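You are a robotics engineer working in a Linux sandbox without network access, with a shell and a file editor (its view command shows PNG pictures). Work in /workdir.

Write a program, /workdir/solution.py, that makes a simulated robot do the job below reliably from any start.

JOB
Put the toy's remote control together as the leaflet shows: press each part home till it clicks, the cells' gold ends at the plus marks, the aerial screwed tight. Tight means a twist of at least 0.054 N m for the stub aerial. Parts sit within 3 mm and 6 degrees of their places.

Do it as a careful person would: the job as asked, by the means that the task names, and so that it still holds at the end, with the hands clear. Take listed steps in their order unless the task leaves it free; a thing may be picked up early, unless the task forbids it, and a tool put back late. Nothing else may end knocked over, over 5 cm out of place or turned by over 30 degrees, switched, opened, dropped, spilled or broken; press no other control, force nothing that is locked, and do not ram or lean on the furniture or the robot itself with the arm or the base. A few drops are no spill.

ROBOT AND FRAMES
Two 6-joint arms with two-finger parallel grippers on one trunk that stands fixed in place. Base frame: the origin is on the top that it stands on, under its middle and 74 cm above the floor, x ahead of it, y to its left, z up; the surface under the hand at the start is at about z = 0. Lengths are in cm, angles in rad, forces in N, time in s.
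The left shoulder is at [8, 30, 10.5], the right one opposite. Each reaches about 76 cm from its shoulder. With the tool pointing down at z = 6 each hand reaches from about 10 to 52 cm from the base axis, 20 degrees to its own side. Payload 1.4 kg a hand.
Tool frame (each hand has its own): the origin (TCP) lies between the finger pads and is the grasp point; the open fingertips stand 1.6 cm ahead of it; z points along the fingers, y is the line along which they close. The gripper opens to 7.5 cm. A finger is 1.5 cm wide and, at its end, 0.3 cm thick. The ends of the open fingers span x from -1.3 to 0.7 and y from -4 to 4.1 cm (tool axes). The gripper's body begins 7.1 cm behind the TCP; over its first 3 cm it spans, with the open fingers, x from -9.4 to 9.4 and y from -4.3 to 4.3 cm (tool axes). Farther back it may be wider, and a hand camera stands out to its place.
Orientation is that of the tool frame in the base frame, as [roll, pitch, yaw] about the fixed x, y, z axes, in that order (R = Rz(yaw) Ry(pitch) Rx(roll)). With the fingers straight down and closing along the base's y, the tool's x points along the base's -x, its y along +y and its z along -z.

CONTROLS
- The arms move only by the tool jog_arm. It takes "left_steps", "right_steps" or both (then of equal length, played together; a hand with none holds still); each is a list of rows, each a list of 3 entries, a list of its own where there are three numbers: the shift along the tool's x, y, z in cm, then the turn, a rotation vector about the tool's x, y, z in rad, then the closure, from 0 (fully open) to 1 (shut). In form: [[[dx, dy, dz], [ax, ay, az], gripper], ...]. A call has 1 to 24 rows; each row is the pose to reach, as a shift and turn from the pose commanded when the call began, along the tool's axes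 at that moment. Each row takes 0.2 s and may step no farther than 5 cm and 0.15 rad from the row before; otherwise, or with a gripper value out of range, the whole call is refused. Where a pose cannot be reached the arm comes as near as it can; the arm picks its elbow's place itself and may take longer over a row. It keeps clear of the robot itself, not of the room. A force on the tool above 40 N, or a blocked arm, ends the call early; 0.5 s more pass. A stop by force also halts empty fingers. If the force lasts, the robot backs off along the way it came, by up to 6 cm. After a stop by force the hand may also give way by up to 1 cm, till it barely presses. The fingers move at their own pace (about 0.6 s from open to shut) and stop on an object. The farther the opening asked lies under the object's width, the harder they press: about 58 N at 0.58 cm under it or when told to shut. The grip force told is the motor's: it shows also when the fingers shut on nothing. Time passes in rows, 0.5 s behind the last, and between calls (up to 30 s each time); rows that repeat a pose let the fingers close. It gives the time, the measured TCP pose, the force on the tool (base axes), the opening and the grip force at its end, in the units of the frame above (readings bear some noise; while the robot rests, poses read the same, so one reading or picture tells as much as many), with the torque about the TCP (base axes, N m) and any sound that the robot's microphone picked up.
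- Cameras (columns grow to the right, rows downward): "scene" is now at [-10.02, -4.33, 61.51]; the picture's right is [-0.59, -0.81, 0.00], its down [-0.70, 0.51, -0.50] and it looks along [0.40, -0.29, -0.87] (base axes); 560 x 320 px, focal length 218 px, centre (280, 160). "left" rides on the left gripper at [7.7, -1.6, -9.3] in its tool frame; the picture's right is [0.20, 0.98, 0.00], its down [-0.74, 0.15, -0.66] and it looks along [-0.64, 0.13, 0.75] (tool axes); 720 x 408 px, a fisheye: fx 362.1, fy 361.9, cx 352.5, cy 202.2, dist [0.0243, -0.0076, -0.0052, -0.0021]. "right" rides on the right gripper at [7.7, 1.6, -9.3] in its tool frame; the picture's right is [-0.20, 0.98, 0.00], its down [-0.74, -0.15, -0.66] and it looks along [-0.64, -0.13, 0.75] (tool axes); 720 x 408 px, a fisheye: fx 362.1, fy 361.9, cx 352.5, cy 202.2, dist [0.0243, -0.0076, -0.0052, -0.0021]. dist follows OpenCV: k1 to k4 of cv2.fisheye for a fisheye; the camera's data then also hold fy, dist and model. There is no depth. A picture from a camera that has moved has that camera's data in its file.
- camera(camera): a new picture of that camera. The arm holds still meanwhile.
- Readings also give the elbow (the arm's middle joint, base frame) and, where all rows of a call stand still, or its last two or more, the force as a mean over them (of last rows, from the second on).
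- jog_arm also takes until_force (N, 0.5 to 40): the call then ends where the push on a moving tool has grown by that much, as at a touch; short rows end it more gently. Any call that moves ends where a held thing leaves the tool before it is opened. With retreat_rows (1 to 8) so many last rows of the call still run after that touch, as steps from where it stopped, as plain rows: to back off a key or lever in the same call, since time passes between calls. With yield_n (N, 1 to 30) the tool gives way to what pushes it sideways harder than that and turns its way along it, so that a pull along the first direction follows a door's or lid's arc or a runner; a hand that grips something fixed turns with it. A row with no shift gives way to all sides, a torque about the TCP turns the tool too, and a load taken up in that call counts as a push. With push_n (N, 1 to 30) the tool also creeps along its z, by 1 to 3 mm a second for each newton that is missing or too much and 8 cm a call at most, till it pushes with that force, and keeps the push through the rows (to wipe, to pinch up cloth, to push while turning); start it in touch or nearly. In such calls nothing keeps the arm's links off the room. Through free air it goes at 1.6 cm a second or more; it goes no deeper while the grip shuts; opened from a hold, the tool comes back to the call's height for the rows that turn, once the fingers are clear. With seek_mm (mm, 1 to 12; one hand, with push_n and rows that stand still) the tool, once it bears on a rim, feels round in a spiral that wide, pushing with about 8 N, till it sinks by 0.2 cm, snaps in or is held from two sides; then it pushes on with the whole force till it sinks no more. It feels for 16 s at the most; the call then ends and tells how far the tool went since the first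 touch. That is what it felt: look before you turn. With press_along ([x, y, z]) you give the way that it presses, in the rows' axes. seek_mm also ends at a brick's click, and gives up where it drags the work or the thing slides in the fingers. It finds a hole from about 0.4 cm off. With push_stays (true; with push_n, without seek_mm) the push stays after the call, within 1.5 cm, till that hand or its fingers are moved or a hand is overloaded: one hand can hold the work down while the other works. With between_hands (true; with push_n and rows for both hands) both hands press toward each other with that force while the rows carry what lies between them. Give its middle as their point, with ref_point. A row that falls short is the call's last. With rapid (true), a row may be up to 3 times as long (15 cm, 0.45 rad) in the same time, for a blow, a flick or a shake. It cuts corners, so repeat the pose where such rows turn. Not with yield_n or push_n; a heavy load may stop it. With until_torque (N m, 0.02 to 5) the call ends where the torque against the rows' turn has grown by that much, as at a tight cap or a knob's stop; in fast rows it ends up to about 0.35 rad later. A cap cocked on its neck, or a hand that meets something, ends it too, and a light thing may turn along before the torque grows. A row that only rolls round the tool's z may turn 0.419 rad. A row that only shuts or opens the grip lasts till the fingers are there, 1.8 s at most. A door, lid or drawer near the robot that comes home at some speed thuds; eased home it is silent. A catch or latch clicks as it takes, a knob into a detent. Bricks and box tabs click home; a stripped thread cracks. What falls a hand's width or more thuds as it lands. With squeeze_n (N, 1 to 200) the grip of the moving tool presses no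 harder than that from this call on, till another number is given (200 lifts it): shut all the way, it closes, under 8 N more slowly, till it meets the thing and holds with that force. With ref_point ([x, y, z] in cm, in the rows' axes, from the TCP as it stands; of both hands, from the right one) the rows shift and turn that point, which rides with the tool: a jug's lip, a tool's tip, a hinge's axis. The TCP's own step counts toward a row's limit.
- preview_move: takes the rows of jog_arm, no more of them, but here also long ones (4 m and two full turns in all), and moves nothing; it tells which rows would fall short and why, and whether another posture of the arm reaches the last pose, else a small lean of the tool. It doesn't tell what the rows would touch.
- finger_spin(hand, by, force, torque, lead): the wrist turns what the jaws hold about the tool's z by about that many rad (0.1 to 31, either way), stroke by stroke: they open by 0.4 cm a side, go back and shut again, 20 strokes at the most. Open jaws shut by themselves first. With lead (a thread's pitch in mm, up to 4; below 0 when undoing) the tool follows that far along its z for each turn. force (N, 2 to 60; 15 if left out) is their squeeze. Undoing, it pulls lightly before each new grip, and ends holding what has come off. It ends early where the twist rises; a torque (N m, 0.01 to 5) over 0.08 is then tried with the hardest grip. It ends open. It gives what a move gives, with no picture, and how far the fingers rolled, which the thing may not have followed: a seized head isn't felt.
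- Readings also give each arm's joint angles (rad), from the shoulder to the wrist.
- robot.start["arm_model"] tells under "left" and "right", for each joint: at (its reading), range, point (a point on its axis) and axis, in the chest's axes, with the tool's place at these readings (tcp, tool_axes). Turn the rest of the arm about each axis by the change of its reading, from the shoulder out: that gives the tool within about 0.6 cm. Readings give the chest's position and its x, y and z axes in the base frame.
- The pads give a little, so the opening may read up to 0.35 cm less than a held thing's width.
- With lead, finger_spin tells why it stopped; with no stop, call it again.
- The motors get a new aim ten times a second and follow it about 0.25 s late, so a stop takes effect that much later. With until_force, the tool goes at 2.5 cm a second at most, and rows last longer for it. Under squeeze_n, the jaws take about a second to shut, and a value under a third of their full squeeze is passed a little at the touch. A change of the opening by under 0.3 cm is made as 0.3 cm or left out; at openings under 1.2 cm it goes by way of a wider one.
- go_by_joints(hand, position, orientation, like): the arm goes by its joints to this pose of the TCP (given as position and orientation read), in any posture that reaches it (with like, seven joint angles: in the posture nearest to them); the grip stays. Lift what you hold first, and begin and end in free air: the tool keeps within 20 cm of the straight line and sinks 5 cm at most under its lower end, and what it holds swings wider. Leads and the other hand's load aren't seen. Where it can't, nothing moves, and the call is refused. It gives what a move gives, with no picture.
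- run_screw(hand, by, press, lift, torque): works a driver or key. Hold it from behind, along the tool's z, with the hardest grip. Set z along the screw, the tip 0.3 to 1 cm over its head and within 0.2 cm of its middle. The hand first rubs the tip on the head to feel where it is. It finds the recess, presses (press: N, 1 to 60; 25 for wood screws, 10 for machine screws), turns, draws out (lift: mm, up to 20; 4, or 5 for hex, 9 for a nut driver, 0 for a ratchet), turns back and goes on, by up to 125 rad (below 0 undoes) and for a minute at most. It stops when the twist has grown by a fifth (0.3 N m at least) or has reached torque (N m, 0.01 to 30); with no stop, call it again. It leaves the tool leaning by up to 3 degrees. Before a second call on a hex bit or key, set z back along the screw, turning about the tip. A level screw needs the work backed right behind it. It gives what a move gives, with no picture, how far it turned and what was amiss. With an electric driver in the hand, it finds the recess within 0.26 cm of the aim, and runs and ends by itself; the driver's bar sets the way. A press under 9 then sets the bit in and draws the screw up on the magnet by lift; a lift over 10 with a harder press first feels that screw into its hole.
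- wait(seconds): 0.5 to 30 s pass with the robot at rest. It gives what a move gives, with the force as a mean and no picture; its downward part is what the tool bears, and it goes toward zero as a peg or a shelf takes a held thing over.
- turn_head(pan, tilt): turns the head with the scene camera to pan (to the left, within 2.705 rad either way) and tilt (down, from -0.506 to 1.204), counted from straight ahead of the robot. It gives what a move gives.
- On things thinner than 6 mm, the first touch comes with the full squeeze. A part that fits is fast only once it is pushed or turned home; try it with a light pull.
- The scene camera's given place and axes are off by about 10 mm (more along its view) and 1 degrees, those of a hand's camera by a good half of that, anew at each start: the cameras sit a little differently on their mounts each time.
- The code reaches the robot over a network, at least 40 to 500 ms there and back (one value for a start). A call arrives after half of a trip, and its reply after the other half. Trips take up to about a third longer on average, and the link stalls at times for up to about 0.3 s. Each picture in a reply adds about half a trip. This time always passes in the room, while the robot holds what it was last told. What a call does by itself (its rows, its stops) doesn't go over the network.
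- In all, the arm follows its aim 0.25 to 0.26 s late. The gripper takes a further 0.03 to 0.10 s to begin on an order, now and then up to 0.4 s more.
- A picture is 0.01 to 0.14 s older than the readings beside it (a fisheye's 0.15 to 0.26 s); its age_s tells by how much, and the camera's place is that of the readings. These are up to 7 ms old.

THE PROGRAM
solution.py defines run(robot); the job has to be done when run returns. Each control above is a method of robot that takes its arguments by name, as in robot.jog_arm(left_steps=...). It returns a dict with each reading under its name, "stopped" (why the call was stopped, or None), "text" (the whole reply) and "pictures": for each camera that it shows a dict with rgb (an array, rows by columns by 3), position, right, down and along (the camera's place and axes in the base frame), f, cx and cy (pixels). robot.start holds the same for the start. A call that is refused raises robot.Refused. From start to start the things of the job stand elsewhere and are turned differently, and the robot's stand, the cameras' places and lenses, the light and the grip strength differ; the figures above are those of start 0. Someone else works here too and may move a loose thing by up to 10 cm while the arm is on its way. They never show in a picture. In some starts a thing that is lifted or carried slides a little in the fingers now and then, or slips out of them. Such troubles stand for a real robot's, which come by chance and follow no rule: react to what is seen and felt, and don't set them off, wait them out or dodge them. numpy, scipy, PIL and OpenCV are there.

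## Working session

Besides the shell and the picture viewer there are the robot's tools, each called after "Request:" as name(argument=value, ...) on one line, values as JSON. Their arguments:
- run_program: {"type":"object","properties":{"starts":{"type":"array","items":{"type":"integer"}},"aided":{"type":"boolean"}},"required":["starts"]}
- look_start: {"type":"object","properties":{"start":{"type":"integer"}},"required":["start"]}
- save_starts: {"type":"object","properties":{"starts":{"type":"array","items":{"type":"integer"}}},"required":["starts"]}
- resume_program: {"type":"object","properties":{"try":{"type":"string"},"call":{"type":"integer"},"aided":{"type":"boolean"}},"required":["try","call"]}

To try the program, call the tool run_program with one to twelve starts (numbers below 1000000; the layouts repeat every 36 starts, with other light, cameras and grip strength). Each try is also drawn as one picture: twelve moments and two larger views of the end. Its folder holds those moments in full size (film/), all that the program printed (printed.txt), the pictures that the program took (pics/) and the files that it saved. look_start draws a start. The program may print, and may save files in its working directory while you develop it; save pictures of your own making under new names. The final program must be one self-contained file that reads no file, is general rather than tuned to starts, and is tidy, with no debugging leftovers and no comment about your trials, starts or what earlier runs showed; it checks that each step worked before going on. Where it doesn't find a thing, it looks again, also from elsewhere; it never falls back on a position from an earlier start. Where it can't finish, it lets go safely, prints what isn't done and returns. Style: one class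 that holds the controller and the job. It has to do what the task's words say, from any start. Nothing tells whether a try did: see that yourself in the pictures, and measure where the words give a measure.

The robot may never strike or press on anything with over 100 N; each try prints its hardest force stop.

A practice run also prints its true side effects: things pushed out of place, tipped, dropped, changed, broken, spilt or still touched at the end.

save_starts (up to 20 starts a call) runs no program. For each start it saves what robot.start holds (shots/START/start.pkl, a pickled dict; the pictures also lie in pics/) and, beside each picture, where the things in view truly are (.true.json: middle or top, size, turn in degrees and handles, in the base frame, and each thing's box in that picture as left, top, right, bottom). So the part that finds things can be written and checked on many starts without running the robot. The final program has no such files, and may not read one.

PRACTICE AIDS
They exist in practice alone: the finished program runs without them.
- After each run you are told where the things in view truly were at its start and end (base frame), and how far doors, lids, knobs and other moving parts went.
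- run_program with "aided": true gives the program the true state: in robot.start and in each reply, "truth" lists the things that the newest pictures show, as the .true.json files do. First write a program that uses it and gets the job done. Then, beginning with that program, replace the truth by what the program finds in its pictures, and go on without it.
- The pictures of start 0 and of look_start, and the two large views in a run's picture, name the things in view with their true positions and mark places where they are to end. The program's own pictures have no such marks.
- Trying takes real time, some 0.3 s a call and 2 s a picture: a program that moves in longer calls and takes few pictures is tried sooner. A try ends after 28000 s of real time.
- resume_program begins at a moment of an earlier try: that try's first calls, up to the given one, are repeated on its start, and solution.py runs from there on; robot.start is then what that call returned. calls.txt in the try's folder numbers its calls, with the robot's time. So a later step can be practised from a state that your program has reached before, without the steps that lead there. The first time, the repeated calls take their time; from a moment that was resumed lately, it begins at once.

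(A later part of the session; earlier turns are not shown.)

```bash
cd /workdir && cat src/e_motion.py src/f_look.py
```

```text
# ---------------------------------------------------------------- the controller and the job

class Assembler:
    """Drives the two arms and does the job. A step that goes wrong raises RuntimeError."""

    def __init__(self, robot):
        self.robot = robot
        self.reading = robot.start
        self.random = np.random.default_rng(1)
        self.arms = {}
        for hand in HANDS:
            arm = self.arms[hand] = arm_of(robot.start["arm_model"][hand], np.array(robot.start["chest position"]))
            arm.hand, arm.closure, arm.held, arm.spread = hand, 0.0, None, np.eye(6) * 0.035 ** 2
        self.things, self.sightings, self.groups, self.clicks = [], [], 0, 0
        self.room = [(flat(-2, 0), (-5, -5, 0), (5, 5, 2.5)), (flat(-2, 0), (-5, -2.5, 0), (2.5, 2.5, 70))]
        self.room += [(flat(*arm.points[0, :2]), (-4, -10.5, 0), (4, 10.5, 2)) for arm in self.arms.values()]

    # ------------------------------------------------------------ where the arms are

    def other(self, arm):
        return self.arms[HANDS[1 - HANDS.index(arm.hand)]]

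    def joints(self, arm):
        """The true joint angles as far as they are known: the readings and the fitted offsets."""
        return backward(arm, tool_of(self.reading, arm.hand)) + arm.bias

    def tool(self, arm):
        return forward(arm, self.joints(arm))

    def opening(self, arm):
        return self.reading[arm.hand + "_opening"]

    def boxes(self, skip=()):
        return [(t.pose, t.kind.low, t.box_top if t.name == "case" else t.kind.high)
                for t in self.things if t.pose is not None and t.holder is None and not any(t is s for s in skip)]

    def balls(self, arm, joints, opening=None):
        """Centres and radii of balls around the links and the gripper's body."""
        body, _ = hand_balls(arm.hand, self.opening(arm) if opening is None else opening)
        links, tools = arm_balls(arm, joints)
        return np.concatenate([links, carry_all(tools, body[:, :3])], -2), np.r_[arm.radii, body[:, 3]]

    def clearance(self, arm, joints, opening=None, skip=(), load=True, partner=True):
        """Two gaps for each posture: of the whole arm from the room, and of the fingers and load from the parts."""
        opening = self.opening(arm) if opening is None else opening
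        joints = np.where(np.isnan(joints), arm.home, joints)
        centres, radii = self.balls(arm, joints, opening)
        tips = hand_balls(arm.hand, opening)[1]
        if load and arm.held is not None:
            part = arm.held.kind
            grid = lattice(np.eye(3), (part.high - part.low) / 2, (4, 1, 1)) + (part.high + part.low) / 2
            tips = np.vstack([tips, np.c_[carry(arm.held.in_tool, grid), np.zeros(len(grid))]])
        ends = carry_all(forward(arm, joints), tips[:, :3])
        boxes = self.boxes(skip)
        moving, sizes = np.concatenate([centres[:, 1:], ends], 1), np.r_[radii[1:], tips[:, 3]]
        links = len(arm.radii)
        hand, upper = slice(links - 1, None), np.flatnonzero(arm.links < 2)
        gaps = [(box_gaps(self.room, moving) - sizes).min(1),
                (np.minimum(box_gaps(boxes, centres[:, 1:]), centres[:, 1:, 2]) - radii[1:]).min(1),
                ball_gaps(moving[:, hand], sizes[hand], centres[:, upper], radii[upper]) - 1,
                (centres[:, 4, :2] - arm.points[0, :2]) @ (1, 1j) * np.exp(-1j * joints[:, 0]) - 8]
        other = self.other(arm)
        others, other_radii = self.balls(other, self.joints(other))
        if partner:
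            other_tips = hand_balls(other.hand, self.opening(other))[1][::3]
            others = np.vstack([others, carry(self.tool(other), other_tips[:, :3])])
            gaps.append(ball_gaps(moving, sizes, others, np.r_[other_radii, other_tips[:, 3]]) - 1)
        else:
            gaps.append(ball_gaps(moving, sizes, others[:1], other_radii[:1]) - 2)
        near = (np.minimum(box_gaps(boxes, ends), ends[..., 2] + (len(skip) > 0) * 9) - tips[:, 3]).min(1)
        return np.real(gaps).min(0), near

    # ------------------------------------------------------------ moving

    def call(self, control, **arguments):
        try:
            reply = getattr(self.robot, control)(**arguments)
        except self.robot.Refused as refusal:
            raise RuntimeError(f"{control} was refused: {refusal}") from None
        if "left_position" in reply:
            self.reading = reply
            self.clicks += "snap" in reply["text"] or "click" in reply["text"]
        return reply

    def jog(self, arm, rows, **options):
        """Plays rows of twists along the tool's axes."""
        steps = [[[float(v) for v in row[:3]], [float(v) for v in row[3:]], float(arm.closure)] for row in rows]
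        reply = self.call("jog_arm", **{arm.hand + "_steps": steps}, **options)
        if arm.held is not None and arm.closure == 1 and (self.opening(arm) < 0.6 or "left the tool" in str(reply["stopped"])):
            raise RuntimeError(f"the {arm.held.name} has slipped out")
        return reply

    def play(self, arm, path, stride=3.5, **options):
        """Follows a dense path of true joint angles that begins where the arm is."""
        poses = forward(arm, path - arm.bias)
        start, rows = poses[0], paced(poses, stride)
        while rows:
            reply = self.jog(arm, [offset(start, row) for row in rows[:24]], **options)
            if reply["stopped"] or "out of reach" in reply["text"]:
                return False
            start, rows = rows[:24][-1], rows[24:]
        return True

    def move(self, arm, goal, stride=2.0, within=0.25, **options):
        """Moves the tool straight to a pose and corrects what the readings show it has missed."""
        for _ in range(4):
            miss = offset(self.tool(arm), goal)
            count = int(max(np.linalg.norm(miss[:3]), 20 * np.linalg.norm(miss[3:]))) + 1
            path = backward(arm, glide(self.tool(arm), goal, count))
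            if leeway(arm, path).min() < -0.01:
                raise RuntimeError("a pose is out of reach")
            if not self.play(arm, np.vstack([self.joints(arm), path]), stride, **options):
                return False
            miss = offset(self.tool(arm), goal)
            if np.linalg.norm(miss[:3]) < within and np.linalg.norm(miss[3:]) < 0.03:
                break
        return True

    def rise(self, arm, height):
        """Lifts the tool by up to that much, as far as the arm reaches."""
        for _ in range(2):
            start = self.tool(arm)
            lifts = glide(start, shifted(start, height * EZ), 12)
            count = int(np.cumprod(leeway(arm, backward(arm, lifts)) > 0).sum())
            if not count or self.move(arm, lifts[count - 1], within=0.6):
                return

    def route(self, arm, goal, margin):
        """A joint path to the goal that keeps clear, found among random postures around the direct way."""
        start = self.joints(arm)
        needs = [min(gaps.min() - 0.3, most) for gaps, most in zip(self.clearance(arm, np.array([start, goal])), margin)]

        def free(postures):
            room, near = self.clearance(arm, postures)
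            return (room >= needs[0]) & (near >= needs[1])

        def between(a, b):
            return np.linspace(a, b, int(np.max(abs(b - a) * (25, 25, 20, 12, 12, 8))) + 3)

        if free(between(start, goal)).all():
            return between(start, goal)
        shares = np.clip(self.random.uniform(-0.3, 1.3, (400, 1)), 0, 1)
        scatter = self.random.normal(size=(400, 6)) * self.random.uniform(0.1, 1, (400, 1)) * (0.4, 0.5, 0.5, 0.4, 0.2, 0.6)
        nodes = start + shares * (goal - start) + scatter
        nodes = nodes[(leeway(arm, nodes) > 0.04) & (nodes[:, 2] > 0.7)]
        nodes = np.vstack([start, goal, nodes[free(nodes)][:70]])
        costs = np.linalg.norm((nodes[:, None] - nodes) * (1, 1, 1, 0.6, 0.6, 0.3), axis=2) + 0.1
        checked = {}
        for _ in range(400):
            before = dijkstra(costs, indices=1, return_predecessors=True)[1]
            if before[0] < 0:
                break
            legs = [(0, before[0])]
            while legs[-1][1] != 1:
                legs.append((legs[-1][1], before[legs[-1][1]]))
            for a, b in legs:
                if (a, b) not in checked:
                    checked[a, b] = free(between(nodes[a], nodes[b])).all()
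                if not checked[a, b]:
                    costs[a, b] = costs[b, a] = 0
                    break
            else:
                return np.vstack([between(nodes[a], nodes[b]) for a, b in legs])
        return None

    def go(self, arm, goal):
        """Takes the arm through free air to true joint angles."""
        for _ in range(3):
            path = self.route(arm, goal, (3.0, 2.5))
            path = self.route(arm, goal, (1.2, 1.0)) if path is None else path
            if path is not None and self.play(arm, path):
                return
            self.rise(arm, 2)
        raise RuntimeError(f"the {arm.hand} arm finds no way")

    def make_room(self, arm, postures):
        """Folds the other arm away if it stands near any of these postures."""
        other = self.other(arm)
        centres, radii = self.balls(arm, np.asarray(postures))
        centres, radii = centres.reshape(-1, 3), np.tile(radii, len(centres))
        if other.held is not None or ball_gaps(*self.balls(other, self.joints(other)), centres, radii) > 8:
            return
        parks = np.array([(yaw, swing, bend, 1.0, PI / 2, 0) for yaw in np.arange(-1.4, 1.5, 0.2)
                          for swing, bend in ((-0.7, 2.1), (-0.3, 1.7), (0.0, 1.6))])
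        room, near = self.clearance(other, parks)
        gaps = np.minimum(ball_gaps(*self.balls(other, parks), centres, radii), 16)
        self.go(other, parks[np.argmax(gaps + 6 * np.minimum(room, 3) + 6 * np.minimum(near, 3) - 2 * abs(parks[:, 0]))])

    def travel(self, arm, goal):
        joints = backward(arm, goal)
        if leeway(arm, joints) < 0:
            raise RuntimeError("a pose is out of reach")
        self.make_room(arm, np.linspace(self.joints(arm), joints, 4))
        self.go(arm, joints)

    def set_opening(self, arm, opening):
        arm.closure = float(np.clip(1 - opening / 7.5, 0, 1))
        return self.jog(arm, [np.zeros(6)])

    def grip(self, arm, force):
        arm.closure = 1.0
        self.jog(arm, [np.zeros(6)], squeeze_n=force)
        return self.jog(arm, [np.zeros(6)] * 2)

    # ------------------------------------------------------------ looking with the hands

    def calibrate_camera(self, arm, picture):
        """Finds where the camera sits on its hand from the outline of the open fingers."""
        arm.white = table_colour(picture)
        given = inverse(camera_of(picture)) @ tool_of(self.reading, arm.hand)
        shot = develop(picture, arm.white, None)
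        shot.hidden[335:] = True
        fingers = finger_solids(self.opening(arm))
        _, guess = search(shot, fingers, [DARK], given, lattice(np.eye(3), (1.2, 1.2, 1.6), (6, 6, 4)), count=600)
        result = fit([(shot, fingers, [])], guess, belief(given, [0.5, 0.5, 0.6] + [0.012] * 3), (10, 7, 5, 3, 2, 1.5))
        arm.mount = inverse(result.pose)
        return result.quality > 0.55

    def snap(self, arm, floor=None):
        """A new picture; floor is the height of the thing in view, if the fingers have just felt it."""
        picture = self.call("camera", camera=arm.hand)["pictures"][arm.hand]
        shot = develop(picture, arm.white, self.tool(arm) @ arm.mount)
        shot.arm, shot.joints, shot.floor = arm, self.joints(arm) - arm.bias, floor
        shot.fingers = finger_solids(self.opening(arm)), inverse(arm.mount)
        shot.hidden = paint(shot, *shot.fingers)
        shot.hidden[345:] = True
        return shot

    def solids(self, thing):
        """A thing's solids; the case's include what has been fitted to it."""
        if thing.name != "case":
            return thing.kind.solids
        fitted = [moved(t.seated, t.kind.solids) for t in self.things if t.seated is not None]
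        return sum(fitted, thing.kind.solids + thing.marks)

    def in_front(self, shot, thing):
        """What may hide a thing, with poses in the camera's frame."""
        view = inverse(shot.camera)
        others = [(t.kind.solids, view @ t.pose) for t in self.things
                  if t is not thing and t.holder is None and t.seated is None and t.pose is not None and t.seen
                  and t.name != "rest" and t.name != "case" and np.linalg.norm(t.pose[:3, 3] - thing.pose[:3, 3]) < 12]
        held = shot.arm.held
        if held is not None and held is not thing:
            others.append((held.kind.solids, inverse(shot.arm.mount) @ held.in_tool))
        return others

    def lying_belief(self, shot, thing, T):
        """A thing lies flat, as far as the arm's own pose is known."""
        world = shot.camera @ T
        level = flat(*world[:2, 3], thing.height if shot.floor is None else shot.floor, yaw_of(world))
        J = np.kron(np.eye(2), level[:3, :3].T) @ jacobian(shot.arm, shot.joints + shot.arm.bias, world[:3, 3])
        own = [3, 3, 0.15, 0.01, 0.01, 0.5] if not thing.perched else [3, 3, 0.6, 0.01, 0.25, 0.5]
        if shot.floor is not None:
            J[2], own[2] = 0, 0.02
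        spread = J @ shot.arm.spread @ J.T + np.diag(np.square(own))
        return Rec(pose=inverse(shot.camera) @ level, information=np.linalg.inv(spread), rise=np.sqrt(spread[2, 2]))

    def rate(self, shot, thing, T, prior, spans=(6, 4, 2.5, 1.5), others=()):
        """Fits a thing's edges, beginning at T in the camera's frame, and rates the fit by edges and colours."""
        solids = self.solids(thing)
        result = fit([(shot, solids, others)], T, prior, spans)
        probes = probes_of(solids, result.pose, 2000, others)
        result.score = likeness(shot, probes, thing.kind.colours, result.pose[None], 0.05)[0]
        result.merit = result.score + result.quality if result.count > 15 else 0.0
        return result

    def examine(self, shot, thing, guess, reach, turn):
        """The best fit of a thing that lies within reach and turn of a guessed pose."""
        solids, colours, period = self.solids(thing), thing.kind.colours, thing.kind.period
        view = inverse(shot.camera)
        T = view @ guess
        shot = Rec(**vars(shot))
        for body in self.in_front(shot, thing):
            shot.hidden = shot.hidden | paint(shot, *body, grow=1)
        results = [self.rate(shot, thing, T, self.lying_belief(shot, thing, T))] if turn < 1 else []
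        if results and results[0].quality > 0.72 and results[0].score > 0.5:
            return results[0]
        axes = np.c_[view[:3, :2], unit(T[:3, 3]) / abs(view[:3, 2] @ unit(T[:3, 3]))]
        rise = self.lying_belief(shot, thing, T).rise
        size = (thing.kind.high - thing.kind.low)[:2].max()
        step = 0.09 if size > 10 else 0.26
        count = int(min(turn, period / 2) / step)
        _, T = search(shot, solids, colours, T, lattice(axes, (reach, reach, 0), (6, 6, 0)), np.arange(-count, count + 1) * step)
        for flip in (0, PI) if count * step > 2 and size > 4 else (0,):
            shifts = lattice(axes, (reach / 5, reach / 5, 1.5 * rise), (4, 4, 2 if rise > 0.3 else 0))
            _, fine = search(shot, solids, colours, T @ flat(0, 0, 0, flip), shifts,
                             np.array([0, -1, 1]) * step / 3 if period else (0,), 500)
            results.append(self.rate(shot, thing, fine, self.lying_belief(shot, thing, fine)))
        return max(results, key=lambda result: result.merit)

    def locate(self, shot, thing, reach=1.5, turn=0.2, anywhere=False):
        """Finds a thing near where it was last seen, else anywhere in the picture, and notes its pose."""
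        def good(result):
            world = shot.camera @ result.pose
            taken = any(t is not thing and t.kind is thing.kind and t.pose is not None and t.holder is None
                        and np.linalg.norm(t.pose[:2, 3] - world[:2, 3]) < 1.2 for t in self.things)
            return result.quality > 0.45 and result.score > 0.25 and result.merit > 0.9 and not taken

        results = [self.examine(shot, thing, thing.pose, reach, turn if thing.seen else PI)]
        if anywhere and not (good(results[0]) and results[0].merit > 1.2):
            size = (thing.kind.high - thing.kind.low)[:2].max()
            for spot in self.patches(shot, thing)[:3]:
                results.append(self.examine(shot, thing, flat(*spot, thing.height), 0.6 + size / 4, PI))
        results = [result for result in results if good(result)]
        if not results:
            return None
        best = max(results, key=lambda r: r.merit)
        self.note(shot, thing, best)
        return best

    def patches(self, shot, thing):
        """Where patches of a thing's colours and about its size lie, the nearest to its last place first."""
        extent = thing.kind.high - thing.kind.low
        spots = []
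        for pixels in blobs(shot, thing.kind.colours, 40):
            spot = on_plane(shot.lens, shot.camera, pixels.mean(0), thing.height + min(extent[2] / 2, 0.8))
            area = len(pixels) * (np.linalg.norm(spot - shot.camera[:3, 3]) / shot.lens.focal[0]) ** 2
            if 0.15 < area / (extent[0] * max(extent[1:])) < 2.5 and np.linalg.norm(spot[:2] - thing.pose[:2, 3]) < 22:
                spots.append(spot[:2])
        return sorted(spots, key=lambda spot: np.linalg.norm(spot - thing.pose[:2, 3]))

    def note(self, shot, thing, result):
        """Takes a sighting into the things' poses and into the arm's calibration."""
        arm = shot.arm
        seen = shot.camera @ result.pose
        J = jacobian(arm, shot.joints + arm.bias, seen[:3, 3])
        doubt = np.sqrt(np.trace((J @ arm.spread @ J.T)[:2, :2]))
        if thing.group is None or np.linalg.norm(seen[:2, 3] - thing.pose[:2, 3]) > 0.8 + 2 * doubt:
            self.groups += 1
            thing.group = self.groups
        if result.quality > 0.55 and not thing.perched and shot.floor is None:
            noise = np.linalg.inv(result.information + 1e-3 * np.eye(6)) * 4 + np.diag([0.1 ** 2] * 3 + [0.006 ** 2] * 3)
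            self.sightings = self.sightings[:24] + self.sightings[24:][-50:] + [Rec(
                hand=arm.hand, joints=shot.joints, in_tool=arm.mount @ result.pose, height=thing.height,
                group=thing.group, information=np.linalg.inv(noise))]
            spread = solve_biases(self.arms, self.sightings)
            for k, hand in enumerate(HANDS):
                self.arms[hand].spread = spread[6 * k:6 * k + 6, 6 * k:6 * k + 6]
            shot.camera = forward(arm, shot.joints + arm.bias) @ arm.mount
        self.put(thing, shot.camera @ result.pose)
        thing.seen = True

    def put(self, thing, T):
        thing.pose = T
        if thing.name == "case":
            for part in self.things:
                if part.seated is not None:
                    part.pose = T @ part.seated

    def viewpoints(self, arm, point, distance, headings, leans):
        """Tool poses from which the camera has the point just beyond the fingertips."""
        sight = arm.mount[:3, :3] @ unit((0, -0.22, 1))
        bearing = np.arctan2(*(point - arm.points[0])[1::-1])
        poses = []
        for heading, lean in zip(headings, leans):
            turn = rotation(bearing * EZ) @ rotation((lean[0], -lean[1], 0)) @ rotation(heading * EZ) @ DOWN
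            poses.append(pose(point - turn @ (sight * distance + arm.mount[:3, 3]), turn))
        return np.array(poses)

    def vantage(self, arm, point, distance=20, heading=0.0, lean=(0.0, 0.1)):
        """The clear pose for a look at the point that is nearest to the one asked, or None."""
        options = np.array([(h, side, ahead) for h in np.arange(-1.8, 1.9, 0.45) for side in (0, -0.3, 0.3)
                            for ahead in (-0.3, -0.1, 0.1, 0.3, 0.5, 0.75)])
        poses = self.viewpoints(arm, point, distance, options[:, 0], options[:, 1:])
        joints = backward(arm, poses)
        room, near = self.clearance(arm, joints, partner=self.other(arm).held is not None)
        costs = 0.4 * abs(options[:, 0] - heading) + abs(options[:, 1:] - lean).sum(1) + 0.3 * np.maximum(3 - room, 0)
        costs[(leeway(arm, joints) < 0.05) | (room < 1.5) | (near < 1.5)] = np.inf
        return poses[costs.argmin()] if np.isfinite(costs.min()) else None

    def measure_held(self, shot, loose=False):
        """Fits the pose of the part in the fingers, which is near its anchor unless it has slid."""
        arm = shot.arm
        part, view = arm.held, inverse(arm.mount)
        axes = view[:3, :3]
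        T = view @ part.in_tool
        if not loose:
            pitch = 0.03 if part.kind.high[0] > 2 else 0.008
            prior = belief(view @ part.anchor, [0.15, 0.06, 0.02, 0.008, pitch, 0.012], axes)
            case = [(self.solids(self.case), inverse(shot.camera) @ self.case.pose)] if part is not self.case else []
            return self.rate(shot, part, T, prior, (4, 2.5, 1.5), case)
        along = 1.0 if part.kind.high[0] > 2 else 0.1
        _, guess = search(shot, self.solids(part), part.kind.colours, T, lattice(axes, (along, 0.1, 0.9), (int(8 * along), 1, 6)))
        return self.rate(shot, part, guess, belief(T, [along / 2, 0.08, 0.5, 0.02, 0.2, 0.02], axes), (8, 6, 4, 2.5, 1.5))
```

```bash
cd /workdir && cat src/g_handle.py; cat mk.sh; cat dev/devcls.py dev/xlib.py dev/x7.py
```

```text
    # ------------------------------------------------------------ picking and placing

    def awkwardness(self, arm, tools, opening, skip, lift=4.5):
        """What it costs to come straight down to each tool pose; infinite where that can't be done."""
        stack = np.stack([shifted(tools, height * EZ) for height in (0, lift / 3, lift)])
        joints = backward(arm, stack)
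        slack = leeway(arm, joints).min(0)
        costs = np.where(slack > 0.03, 4 * np.maximum(0.2 - slack, 0), np.inf)
        able = np.isfinite(costs)
        if able.any():
            room, near = [gaps.reshape(3, -1).min(0) for gaps in self.clearance(
                arm, joints[:, able].reshape(-1, 6), opening, skip, load=False, partner=self.other(arm).held is not None)]
            costs[able] += np.where((room > 0.7) & (near > 0.08),
                                    0.4 * np.maximum(3 - room, 0) + 2 * np.maximum(0.6 - near, 0), np.inf)
        return costs

    def reaches(self, arm, thing, holds, T):
        """For each hold on a thing at T: its cost and the opening to come with."""
        tools = T @ np.array([hold.tool for hold in holds])
        openings = np.minimum(holds[0].width + np.array([holds[0].spare, 0.75]), 7.5)
        costs = np.array([self.awkwardness(arm, tools, opening, [thing], thing.kind.lift) + extra for opening, extra in zip(openings, (0, 0.4))])
        return costs.min(0), openings[costs.argmin(0)]

    def plan(self, thing, goals, skip, arms=None, across=None):
        """The best arm, hold and goal for taking a thing straight to one of the goals, or None."""
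        holds, plans = GRASPS[thing.name], []
        tools = np.array([hold.tool for hold in holds])
        for arm in arms or self.arms.values():
            costs, openings = self.reaches(arm, thing, holds, thing.pose)
            costs += [hold.cost for hold in holds]
            for index, goal in enumerate(goals):
                total = costs if across is None else np.where(abs((goal @ tools)[:, :3, 1] @ across) > 0.98, costs, np.inf)
                able = np.isfinite(total)
                if not able.any():
                    continue
                total = total.copy()
                total[able] += self.awkwardness(arm, goal @ tools[able], holds[0].width + 0.6, [thing] + skip)
                best = total.argmin()
                plans.append(Rec(arm=arm, hold=holds[best], opening=openings[best], goal=index, cost=total[best]))
        return min([plan for plan in plans if np.isfinite(plan.cost)], key=lambda plan: plan.cost, default=None)

    def look_at(self, arm, thing, **view):
        tool = self.vantage(arm, carry(thing.pose, (0, 0, 0.5)), **view)
        if tool is None:
            return None
        self.travel(arm, tool)
        return self.locate(self.snap(arm), thing, 3.0, 0.3, anywhere=True)

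    def touch(self, arm, force=2.5, rows=6):
        """Creeps straight down till the tool bears with that force."""
        self.jog(arm, [np.zeros(6)] * rows, push_n=force, press_along=(-self.tool(arm)[2, :3]).tolist())

    def press(self, arm, point, forces):
        """Presses down at a point that is in touch, harder and harder till something clicks, and eases off again.

        Each joint is aimed as far beyond its place as the force will bend it, so that the push stays straight.
        """
        joints, clicks, load = self.joints(arm), self.clicks, 0
        give = -jacobian(arm, joints, point)[2] / STIFFNESS
        for force in (*forces, 0):
            if force == 0 or self.clicks == clicks:
                poses = forward(arm, joints - arm.bias + np.outer(np.r_[np.linspace(load, force, 5), force, force], give))
                if self.jog(arm, [offset(poses[0], row) for row in poses[1:]])["stopped"]:
                    break
                load = force
        return self.clicks > clicks

    def lowest_tip(self, arm):
        corners = [(x, side * (self.opening(arm) / 2 + 0.15), TIP) for x in (-0.3, 0.7) for side in (1, -1)]
        return carry(self.tool(arm), corners)[:, 2].min()

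    def sight(self, arm, thing, floor=None):
        """Finds a thing anew from where the hand is, keeping the turn that the plan counts on."""
        before = thing.pose
        if self.locate(self.snap(arm, floor), thing, anywhere=True) is None:
            raise RuntimeError(f"the {thing.name} is not where it was")
        turn = yaw_of(thing.pose) - yaw_of(before)
        period = thing.kind.period
        self.put(thing, thing.pose @ flat(0, 0, 0, (wrap(turn, period) if period else 0) - turn))

    def pick(self, thing, plan, force=55):
        arm, hold = plan.arm, plan.hold
        self.set_opening(arm, plan.opening)
        self.travel(arm, shifted(thing.pose @ hold.tool, thing.kind.lift * EZ))
        for height in (2.2, 0.0 if hold.ground is None else 0.2):
            self.sight(arm, thing)
            self.move(arm, shifted(thing.pose @ hold.tool, height * EZ), within=0.15)
        if hold.ground is not None:
            self.touch(arm)
            self.sight(arm, thing, self.lowest_tip(arm) - hold.ground)
            self.move(arm, thing.pose @ hold.tool, within=0.15)
        self.grip(arm, force)
        in_tool = inverse(self.tool(arm)) @ thing.pose
        self.trace("hold", offset(inverse(hold.tool), in_tool))
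        if abs(self.opening(arm) - hold.width + 0.1) > 0.35:
            raise RuntimeError(f"the grip on the {thing.name} failed")
        ideal = inverse(hold.tool)
        slip = np.r_[(in_tool - ideal)[:3, 3], rotvec(in_tool[:3, :3] @ ideal[:3, :3].T)] * (1, 0, 1, 0, 1, 0)
        arm.held, thing.holder, thing.group = thing, arm.hand, None
        thing.in_tool = thing.anchor = pose(ideal[:3, 3] + slip[:3], rotation(slip[3:]) @ ideal[:3, :3])
        self.rise(arm, 4.5)

    def set_down(self, arm, goal):
        """Sets the part in the fingers on the table."""
        tool = goal @ inverse(arm.held.in_tool)
        self.travel(arm, shifted(tool, 4.5 * EZ))
        self.move(arm, shifted(tool, 0.7 * EZ))
        self.touch(arm)
        self.let_go(arm, 1.2)
        self.rise(arm, 4.5)

    def check_held(self, shot, carried):
        """Measures how the part sits in the fingers; one that has been carried may have slid."""
        part = shot.arm.held
        result = self.measure_held(shot)
        if result.merit < 1.2 and (carried or part.kind.high[0] > 2):
            wider = self.measure_held(shot, True)
            if wider.merit > result.merit + 0.15:
                result, part.anchor = wider, shot.arm.mount @ wider.pose
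        part.in_tool = shot.arm.mount @ result.pose

    def compare(self, arm, seat, carried=False):
        """How far the part in the fingers is from a pose in the case's frame, by one picture of both."""
        shot = self.snap(arm)
        if self.locate(shot, self.case, anywhere=True) is None:
            raise RuntimeError("the case is not where it was")
        self.check_held(shot, carried)
        miss = offset(self.case.pose @ seat, self.tool(arm) @ arm.held.in_tool)
        self.trace("miss", miss)
        return miss

    def stroke(self, arm, goal, lift=1.6):
        """Lifts the tool and lowers it to the goal. The joints' friction acts alike in every stroke, so it cancels."""
        start = self.tool(arm)
        top = pose((*goal[:2, 3], max(goal[2, 3] + lift, start[2, 3])), goal[:3, :3])
        raised = pose((*start[:2, 3], top[2, 3]), start[:3, :3])
        poses = np.vstack([[start], glide(start, raised, 2), glide(raised, top, 3), glide(top, goal, 6), [goal]])
        joints = backward(arm, poses)
        if leeway(arm, joints).min() < -0.01:
            raise RuntimeError("a pose is out of reach")
        poses = forward(arm, joints - arm.bias)
        self.jog(arm, [offset(poses[0], row) for row in poses[1:]])

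    def steer(self, arm, seat, tolerance, tries, moves):
        """Brings the part in the fingers to a pose in the case's frame."""
        for _ in range(tries):
            moves(arm, self.case.pose @ seat @ inverse(arm.held.in_tool))
            miss = self.compare(arm, seat, True)
            if np.hypot(miss[0], abs(miss[1]) + arm.held.kind.high[0] * abs(miss[5])) < tolerance:
                return

    def learn_depth(self, arm, excess):
        """The part bore on something that much earlier than expected: it lies farther along the line of sight."""
        part = arm.held
        sight = part.in_tool[:3, 3] - arm.mount[:3, 3]
        part.in_tool = part.anchor = shifted(part.in_tool, sight * excess / -(self.tool(arm)[2, :3] @ sight))

    def height(self, arm, seat):
        """How far the part in the fingers is above its seat, by the last picture and the readings since."""
        return offset(self.case.pose @ seat, self.tool(arm) @ arm.held.in_tool)[2]

    def insert(self, arm, place, seat):
        """Taps the part on its place till it sinks onto its pins, and presses it till it clicks."""
        part = arm.held
        self.travel(arm, shifted(self.case.pose @ seat @ inverse(part.in_tool), max(4.5, place.rim + 3) * EZ))
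        self.compare(arm, seat, True)
        self.steer(arm, shifted(seat, (place.rim + 1.4) * EZ), 0.5, 3, self.move)
        self.steer(arm, shifted(seat, (place.rim + 0.35) * EZ), 0.12, 3, self.stroke)
        spots = lattice(np.eye(3), (0.4, 0.4, 0), (16, 16, 0))
        odds = (1 + (spots ** 2).sum(1) / 0.15 ** 2) ** -2.5
        level = place.rim - 0.2
        for _ in range(TAPS):
            aim = spots[(np.exp(-((spots[:, None] - spots) ** 2).sum(2) / 0.1 ** 2) @ odds).argmax()]
            self.stroke(arm, self.case.pose @ seat @ pose(aim + level * EZ) @ inverse(part.in_tool))
            self.touch(arm, 3.5)
            miss = self.compare(arm, seat)
            level = miss[2]
            if level < place.entered or np.linalg.norm(miss[:2] - aim[:2]) < 0.1:
                point = carry(self.case.pose @ seat, (0, 0, 0))
                if self.press(arm, point, [8]) or self.height(arm, seat) < place.entered and (
                        not place.clicks or self.press(arm, point, PUSHES)):
                    return True
                level = self.compare(arm, seat)[2]
            odds *= 1 - 0.75 * np.exp(-(((spots[:, :2] - miss[:2]) ** 2).sum(1) / 0.11 ** 2) ** 2)
            if part.kind.high[0] < 2:
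                excess = np.clip(0.7 * (level - place.rim), -0.2, 0.3)
                self.learn_depth(arm, excess)
                level -= excess
        return False

    def let_go(self, arm, extra=0.7):
        part = arm.held
        self.put(part, self.tool(arm) @ part.in_tool)
        opening = min(self.opening(arm) + extra, 7.5)
        for _ in range(3):
            if not self.set_opening(arm, opening)["stopped"] and self.opening(arm) > opening - 0.3:
                break
        arm.held = part.holder = part.group = None
#!/bin/sh
cd /workdir; cat src/[a-y]_*.py dev/devcls.py "$1" > solution.py; shift
[ -n "$1" ] && python -c "import base64,zlib,sys;print('\nSTATE =',[base64.b64encode(zlib.compress(open(f,'rb').read())) for f in sys.argv[1:]])" "$@" >> solution.py
python -c "import ast;ast.parse(open('solution.py').read())"


import pickle, time, traceback, os
np.set_printoptions(suppress=True, linewidth=200, precision=2)
TN = {'remote control case': 'case', 'parts rest': 'rest', 'circuit board': 'board', 'lever switch': 'lying switch', 'horn button': 'button', 'radio module': 'module',
      'face cover': 'face cover', 'lever knob': 'knob', 'stub aerial': 'aerial', 'battery cell': 'cell', 'battery cover': 'battery cover'}
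LOG = open('log.txt', 'w')
def log(*a):
    print(*a, file=LOG); LOG.flush()
def fmt(T): return np.r_[T[:3, 3], np.degrees(Rotation.from_matrix(T[:3, :3]).as_euler('xyz'))].round(2).tolist()
def tw(o): return f'{o[:3].round(2).tolist()} {np.degrees(o[3:]).round(1).tolist()}'
class Dev(Assembler):
    n = 0; calls = 0; truth = []
    def call(self, control, **a):
        r = super().call(control, **a); self.calls += 1
        if control == 'camera':
            self.picture = r['pictures'][a['camera']]; self.truth = r.get('truth', [])
        else:
            extra = [l for l in r['text'].split('\n') if not l.startswith(('t:', 'stops so far', 'left_', 'right_', 'chest', 'head', 'left joints', 'right joints'))]
            if extra or r['stopped']: log('   !!', self.calls, r['stopped'], extra)
        return r
    def grip(self, arm, force):
        r = super().grip(arm, force); log('   grip', f'c{self.calls}', self.opening(arm), r[arm.hand + '_gripper_force'], r[arm.hand + '_ft_force']); return r
    def snap(self, arm, floor=None):
        shot = super().snap(arm, floor); shot.n = self.n; shot.truth = self.truth
        pickle.dump(dict(picture=self.picture, truth=self.truth, reading={k: v for k, v in self.reading.items() if k not in ('pictures', 'arm_model')}, hand=arm.hand, arms=self.arms, things=self.things, call=self.calls), open(f'snap{self.n:03d}.pkl', 'wb'))
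        self.n += 1
        return shot
    def locate(self, shot, thing, *a, **k):
        r = super().locate(shot, thing, *a, **k)
        log(f' loc {shot.n} c{self.calls} {shot.arm.hand[0]} {thing.name}', None if r is None else f'q{r.quality:.2f} s{r.score:.2f} n{r.count} {fmt(thing.pose)}')
        if r is not None and shot.floor is not None:
            loose = fit([(shot, thing.kind.solids, [])], r.pose, belief(r.pose, [3, 3, 3, .01, .01, .5]), (2.5, 1.5, 1.5))
            log(f'   floor {shot.floor:.2f} size-based z {(shot.camera @ loose.pose)[2, 3] - shot.floor:.2f} dist {np.linalg.norm(r.pose[:3, 3]):.1f}')
        if r is not None: pickle.dump((thing.name, self.solids(thing), r.pose), open(f'fit{shot.n:03d}.pkl', 'ab'))
        return r
    def measure_held(self, shot, *a, **k):
        r = super().measure_held(shot, *a, **k); p = shot.arm.held
        log(f' held {shot.n} {p.name} {a} q{r.quality:.2f} s{r.score:.2f} n{r.count} d', tw(np.kron(np.eye(2), p.in_tool[:3, :3]) @ offset(p.in_tool, shot.arm.mount @ r.pose)), 'open', self.opening(shot.arm))
        pickle.dump((p.name, self.solids(p), r.pose), open(f'fit{shot.n:03d}.pkl', 'ab'))
        return r
    def truth_rel(self, name):
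        c = [t for t in self.truth if t['name'] == 'remote control case']
        if not c: return None
        C = inverse(flat(*c[0]['centre'][:2], 0, np.radians(c[0]['yaw'])))
        out = [(carry(C, t['centre']).round(2).tolist(), t['foot_top_z'], round(float(wrap(t['yaw'] - c[0]['yaw'], 360))), t['tilt']) for t in self.truth if TN.get(t['name'], '').endswith(name)]
        return [o for o in out if np.linalg.norm(o[0][:2]) < 8]
    def truth_survey(self, things):
        for t in things:
            n = TN.get(t['name'])
            if t['name'] == 'remote control leaflet':
                self.room.append((flat(*t['centre'][:2], 0, np.radians(t['yaw'])), (-21, -9.6, 0), (21, 9.6, 6))); self.room.append((flat(*t['centre'][:2], 0, np.radians(t['yaw'])), (-21, -6, 0), (21, 6, 27)))
            if n is None: continue
            th = new_thing(n, {'board': 1.5, 'aerial': 0.6, 'cell': t['centre'][2]}.get(n, 0.0)); th.pose = flat(*t['centre'][:2], th.height, np.radians(t['yaw']))
            self.things.append(th)
        self.case = self.get('case')
    def get(self, name, k=0): return [t for t in self.things if t.name == name][k]
    def trace(self, what, value): log('  ', what, tw(value) if np.shape(value) == (6,) else value)
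    def begin(self):
        for h, arm in self.arms.items(): log('cam', self.calibrate_camera(arm, self.robot.start['pictures'][h]))
        seen = {(t['name'], tuple(t['centre'])): t for t in self.robot.start['truth']}
        self.truth_survey(list(seen.values()))
    def tune(self, arm, thing):
        for heading, lean, dist in ((0, (0, .1), 20), (1.3, (.3, .3), 19), (-1.3, (-.3, -.1), 19), (0, (0, .5), 24), (0, (0, -0.1), 16)):
            self.look_at(arm, thing, distance=dist, heading=heading, lean=lean); log('   bias', np.degrees(arm.bias).round(1))
    def state(self, arm, tag):
        r = self.reading; h = arm.hand
        rel = inverse(self.case.pose) @ self.tool(arm) @ arm.held.in_tool if arm.held else inverse(self.case.pose) @ self.tool(arm) @ pose((0, 0, TIP))
        log('  ', tag, f'c{self.calls}', *np.round(fmt(rel), 2), 'F', *r[h + '_ft_force'], 'o', r[h + '_opening'])
    def compare(self, arm, seat, *a):
        m = super().compare(arm, seat, *a)
        if getattr(self, 'pressed', -9) == self.calls - 1: self.state(arm, 'TAP'); log('      truth', self.truth_rel(arm.held.name), 'case', fmt(self.case.pose))
        return m
    def checkpoint(self):
        self.call('wait', seconds=0.5)
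        ts = [Rec(**{k: v for k, v in vars(t).items() if k != 'kind'}) for t in self.things]
        arms = {h: Rec(**dict(vars(a), held=None if a.held is None else [t is a.held for t in self.things].index(True))) for h, a in self.arms.items()}
        st = {k: v for k, v in vars(self).items() if k not in ('robot', 'things', 'case', 'arms', 'picture', 'truth', 'reading')}
        st.update(things=ts, arms=arms, reading={k: v for k, v in self.reading.items() if k not in ('pictures', 'arm_model')})
        pickle.dump(st, open(f'state{self.calls}.pkl', 'wb')); log('CHECKPOINT', self.calls)
    def touch(self, arm, *a, **k):
        r = super().touch(arm, *a, **k); self.pressed = self.calls; self.state(arm, f'touch'); return r
    def press(self, arm, *a, **k):
        self.pressing = True; r = super().press(arm, *a, **k); self.pressing = False; self.pressed = self.calls; return r
    pressing = False; clicks = 0
    def jog(self, arm, *a, **k):
        r = super().jog(arm, *a, **k)
        if self.pressing: self.state(arm, 'press')
        return r
STATE = None
def make(robot):
    if STATE is None:
        d = Dev(robot); return d, True
    import base64, zlib
    d = Dev.__new__(Dev); vars(d).update(min([pickle.loads(zlib.decompress(base64.b64decode(s))) for s in STATE], key=lambda s: sum(np.abs(np.subtract(s['reading'][h + '_position'], robot.start[h + '_position'])).sum() for h in HANDS) if 'left_position' in robot.start else 0)); d.robot = robot
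    for t in d.things: t.kind = KINDS[t.name]
    for a in d.arms.values(): a.held = None if a.held is None else d.things[a.held]
    d.case = d.get('case'); return d, False
def variants(th, seat):
    p = th.kind.period or PI / 6
    return [seat @ flat(0, 0, 0, a) for a in np.arange(0, 2 * PI - .01, p)]
def nearest(d, th): return min(d.arms.values(), key=lambda a: np.linalg.norm(a.points[0, :2] - th.pose[:2, 3]))
def stand(d, th):
    th.seen = False; d.look_at(nearest(d, th), th)
    goals = [(flat(*th.pose[:2, 3], 0, yaw), e) for yaw in ROUND for e in (0.37, 0.55)]
    poses = [up @ pose((0, -1, 0), e * EX) @ pose((0, 1, 0)) @ inverse(LYING) for up, e in goals]
    p = d.plan(th, poses, [])
    log('stand plan', p and (p.arm.hand, p.cost, goals[p.goal][1]))
    d.pick(th, p); d.set_down(p.arm, poses[p.goal])
    th.name, th.kind, th.pose = 'switch', KINDS['switch'], goals[p.goal][0]
def insert(d, pl):
    name = pl.name; log('=====', name)
    if name == 'switch':
        th = d.get('lying switch'); stand(d, th)
    else: th = [t for t in d.things if t.name == name and t.seated is None][0]
    d.look_at(nearest(d, th), th)
    seats = variants(th, pl.pose); skip = [d.case] + [t for t in d.things if t.seated is not None]
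    p = d.plan(th, [d.case.pose @ s for s in seats], skip, across=None if pl.free else d.case.pose[:3, 1])
    if p is None: log('no plan'); return
    arm = p.arm; seat = seats[p.goal]; log('plan', arm.hand, fmt(p.hold.tool), p.cost, p.opening)
    d.pick(th, p); d.checkpoint()
    if not d.insert(arm, pl, seat): raise RuntimeError('no snap')
    d.let_go(arm); d.rise(arm, 4.5)
    th.seated = seat; d.put(d.case, d.case.pose); shot = d.snap(arm); d.locate(shot, d.case); log('truth', d.truth_rel(name)); d.checkpoint()

def reseat(d):
    for t in d.things:
        if t.seated is not None:
            pl = min([p for p in PLACES if p.name == t.name], key=lambda p: np.linalg.norm(p.pose[:2, 3] - t.seated[:2, 3]), default=None)
            if pl: t.seated[:3, 3] = pl.pose[:3, 3]
def variants(th, seat):
    p = th.kind.period or PI / 6
    return [seat @ flat(0, 0, 0, a) for a in np.arange(0, 2 * PI - .01, p)]
def nearest(d, th): return min(d.arms.values(), key=lambda a: np.linalg.norm(a.points[0, :2] - th.pose[:2, 3]))
def stand(d, th):
    th.seen = False; d.look_at(nearest(d, th), th)
    goals = [(flat(*th.pose[:2, 3], 0, yaw), e) for yaw in ROUND for e in (0.37, 0.55)]
    poses = [up @ pose((0, -1, 0), e * EX) @ pose((0, 1, 0)) @ inverse(LYING) for up, e in goals]
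    p = d.plan(th, poses, [])
    log('stand plan', p and (p.arm.hand, p.cost, goals[p.goal][1]))
    d.pick(th, p); d.set_down(p.arm, poses[p.goal])
    th.name, th.kind, th.pose = 'switch', KINDS['switch'], goals[p.goal][0]
def insert(d, pl):
    name = pl.name; log('=====', name)
    if name == 'switch':
        th = d.get('lying switch'); stand(d, th)
    else: th = [t for t in d.things if t.name == name and t.seated is None][0]
    d.look_at(nearest(d, th), th)
    seats = variants(th, pl.pose); skip = [d.case] + [t for t in d.things if t.seated is not None]
    p = d.plan(th, [d.case.pose @ s for s in seats], skip, across=None if pl.free else d.case.pose[:3, 1])
    if p is None: log('no plan'); return
    arm = p.arm; seat = seats[p.goal]; log('plan', arm.hand, fmt(p.hold.tool), p.cost, p.opening)
    d.pick(th, p); d.checkpoint()
    if not d.insert(arm, pl, seat): raise RuntimeError('no snap')
    d.let_go(arm); d.rise(arm, 4.5)
    th.seated = seat; d.put(d.case, d.case.pose); shot = d.snap(arm); d.locate(shot, d.case); log('truth', d.truth_rel(name)); d.checkpoint()

def reseat(d):
    for t in d.things:
        if t.seated is not None:
            pl = min([p for p in PLACES if p.name == t.name], key=lambda p: np.linalg.norm(p.pose[:2, 3] - t.seated[:2, 3]), default=None)
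            if pl: t.seated[:3, 3] = pl.pose[:3, 3]

def run(robot):
    d, fresh = make(robot)
    try:
        reseat(d)
        th = d.get('aerial'); arm = d.arms['left']
        d.look_at(arm, th, distance=24)
        seats = variants(th, flat(STUD, BOARD_ROW, 2.65)); skip = [d.case] + [t for t in d.things if t.seated is not None]
        keep = GRASPS['aerial']; best = None
        for h in keep:
            for s in seats:
                if (s @ h.tool)[0, 0] < -0.9:
                    GRASPS['aerial'] = [h]; p = d.plan(th, [d.case.pose @ s], skip, [arm])
                    if p and (best is None or p.cost < best[0].cost): best = p, s
        p, seat = best; log('plan', fmt(p.hold.tool), p.cost, p.opening)
        d.pick(th, p); d.checkpoint()
        d.travel(arm, shifted(d.case.pose @ seat @ inverse(th.in_tool), 4.5 * EZ)); d.compare(arm, seat, True)
        d.steer(arm, shifted(seat, 2.2 * EZ), 0.5, 3, d.move)
        d.steer(arm, shifted(seat, 1.1 * EZ), 0.12, 3, d.stroke)
        level = 0.5
        for k in range(3):
            d.stroke(arm, d.case.pose @ seat @ pose(level * EZ) @ inverse(th.in_tool)); d.touch(arm, 3.5)
            m = d.compare(arm, seat); level = m[2]
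            if np.linalg.norm(m[:2]) < 0.07: break
        d.checkpoint()
        for by in (3, 6, 6, 6):
            r = d.call('finger_spin', hand='left', by=by, force=15, torque=0.07, lead=1.0)
            log('SPIN', r['t'], r['left_joint angles'], r['left_torque'], r['left_opening']); d.state(arm, 'spun'); d.snap(arm); log('truth', d.truth_rel('aerial'), [t for t in d.truth if 'case' in t['name']])
    except Exception: log(traceback.format_exc())
```

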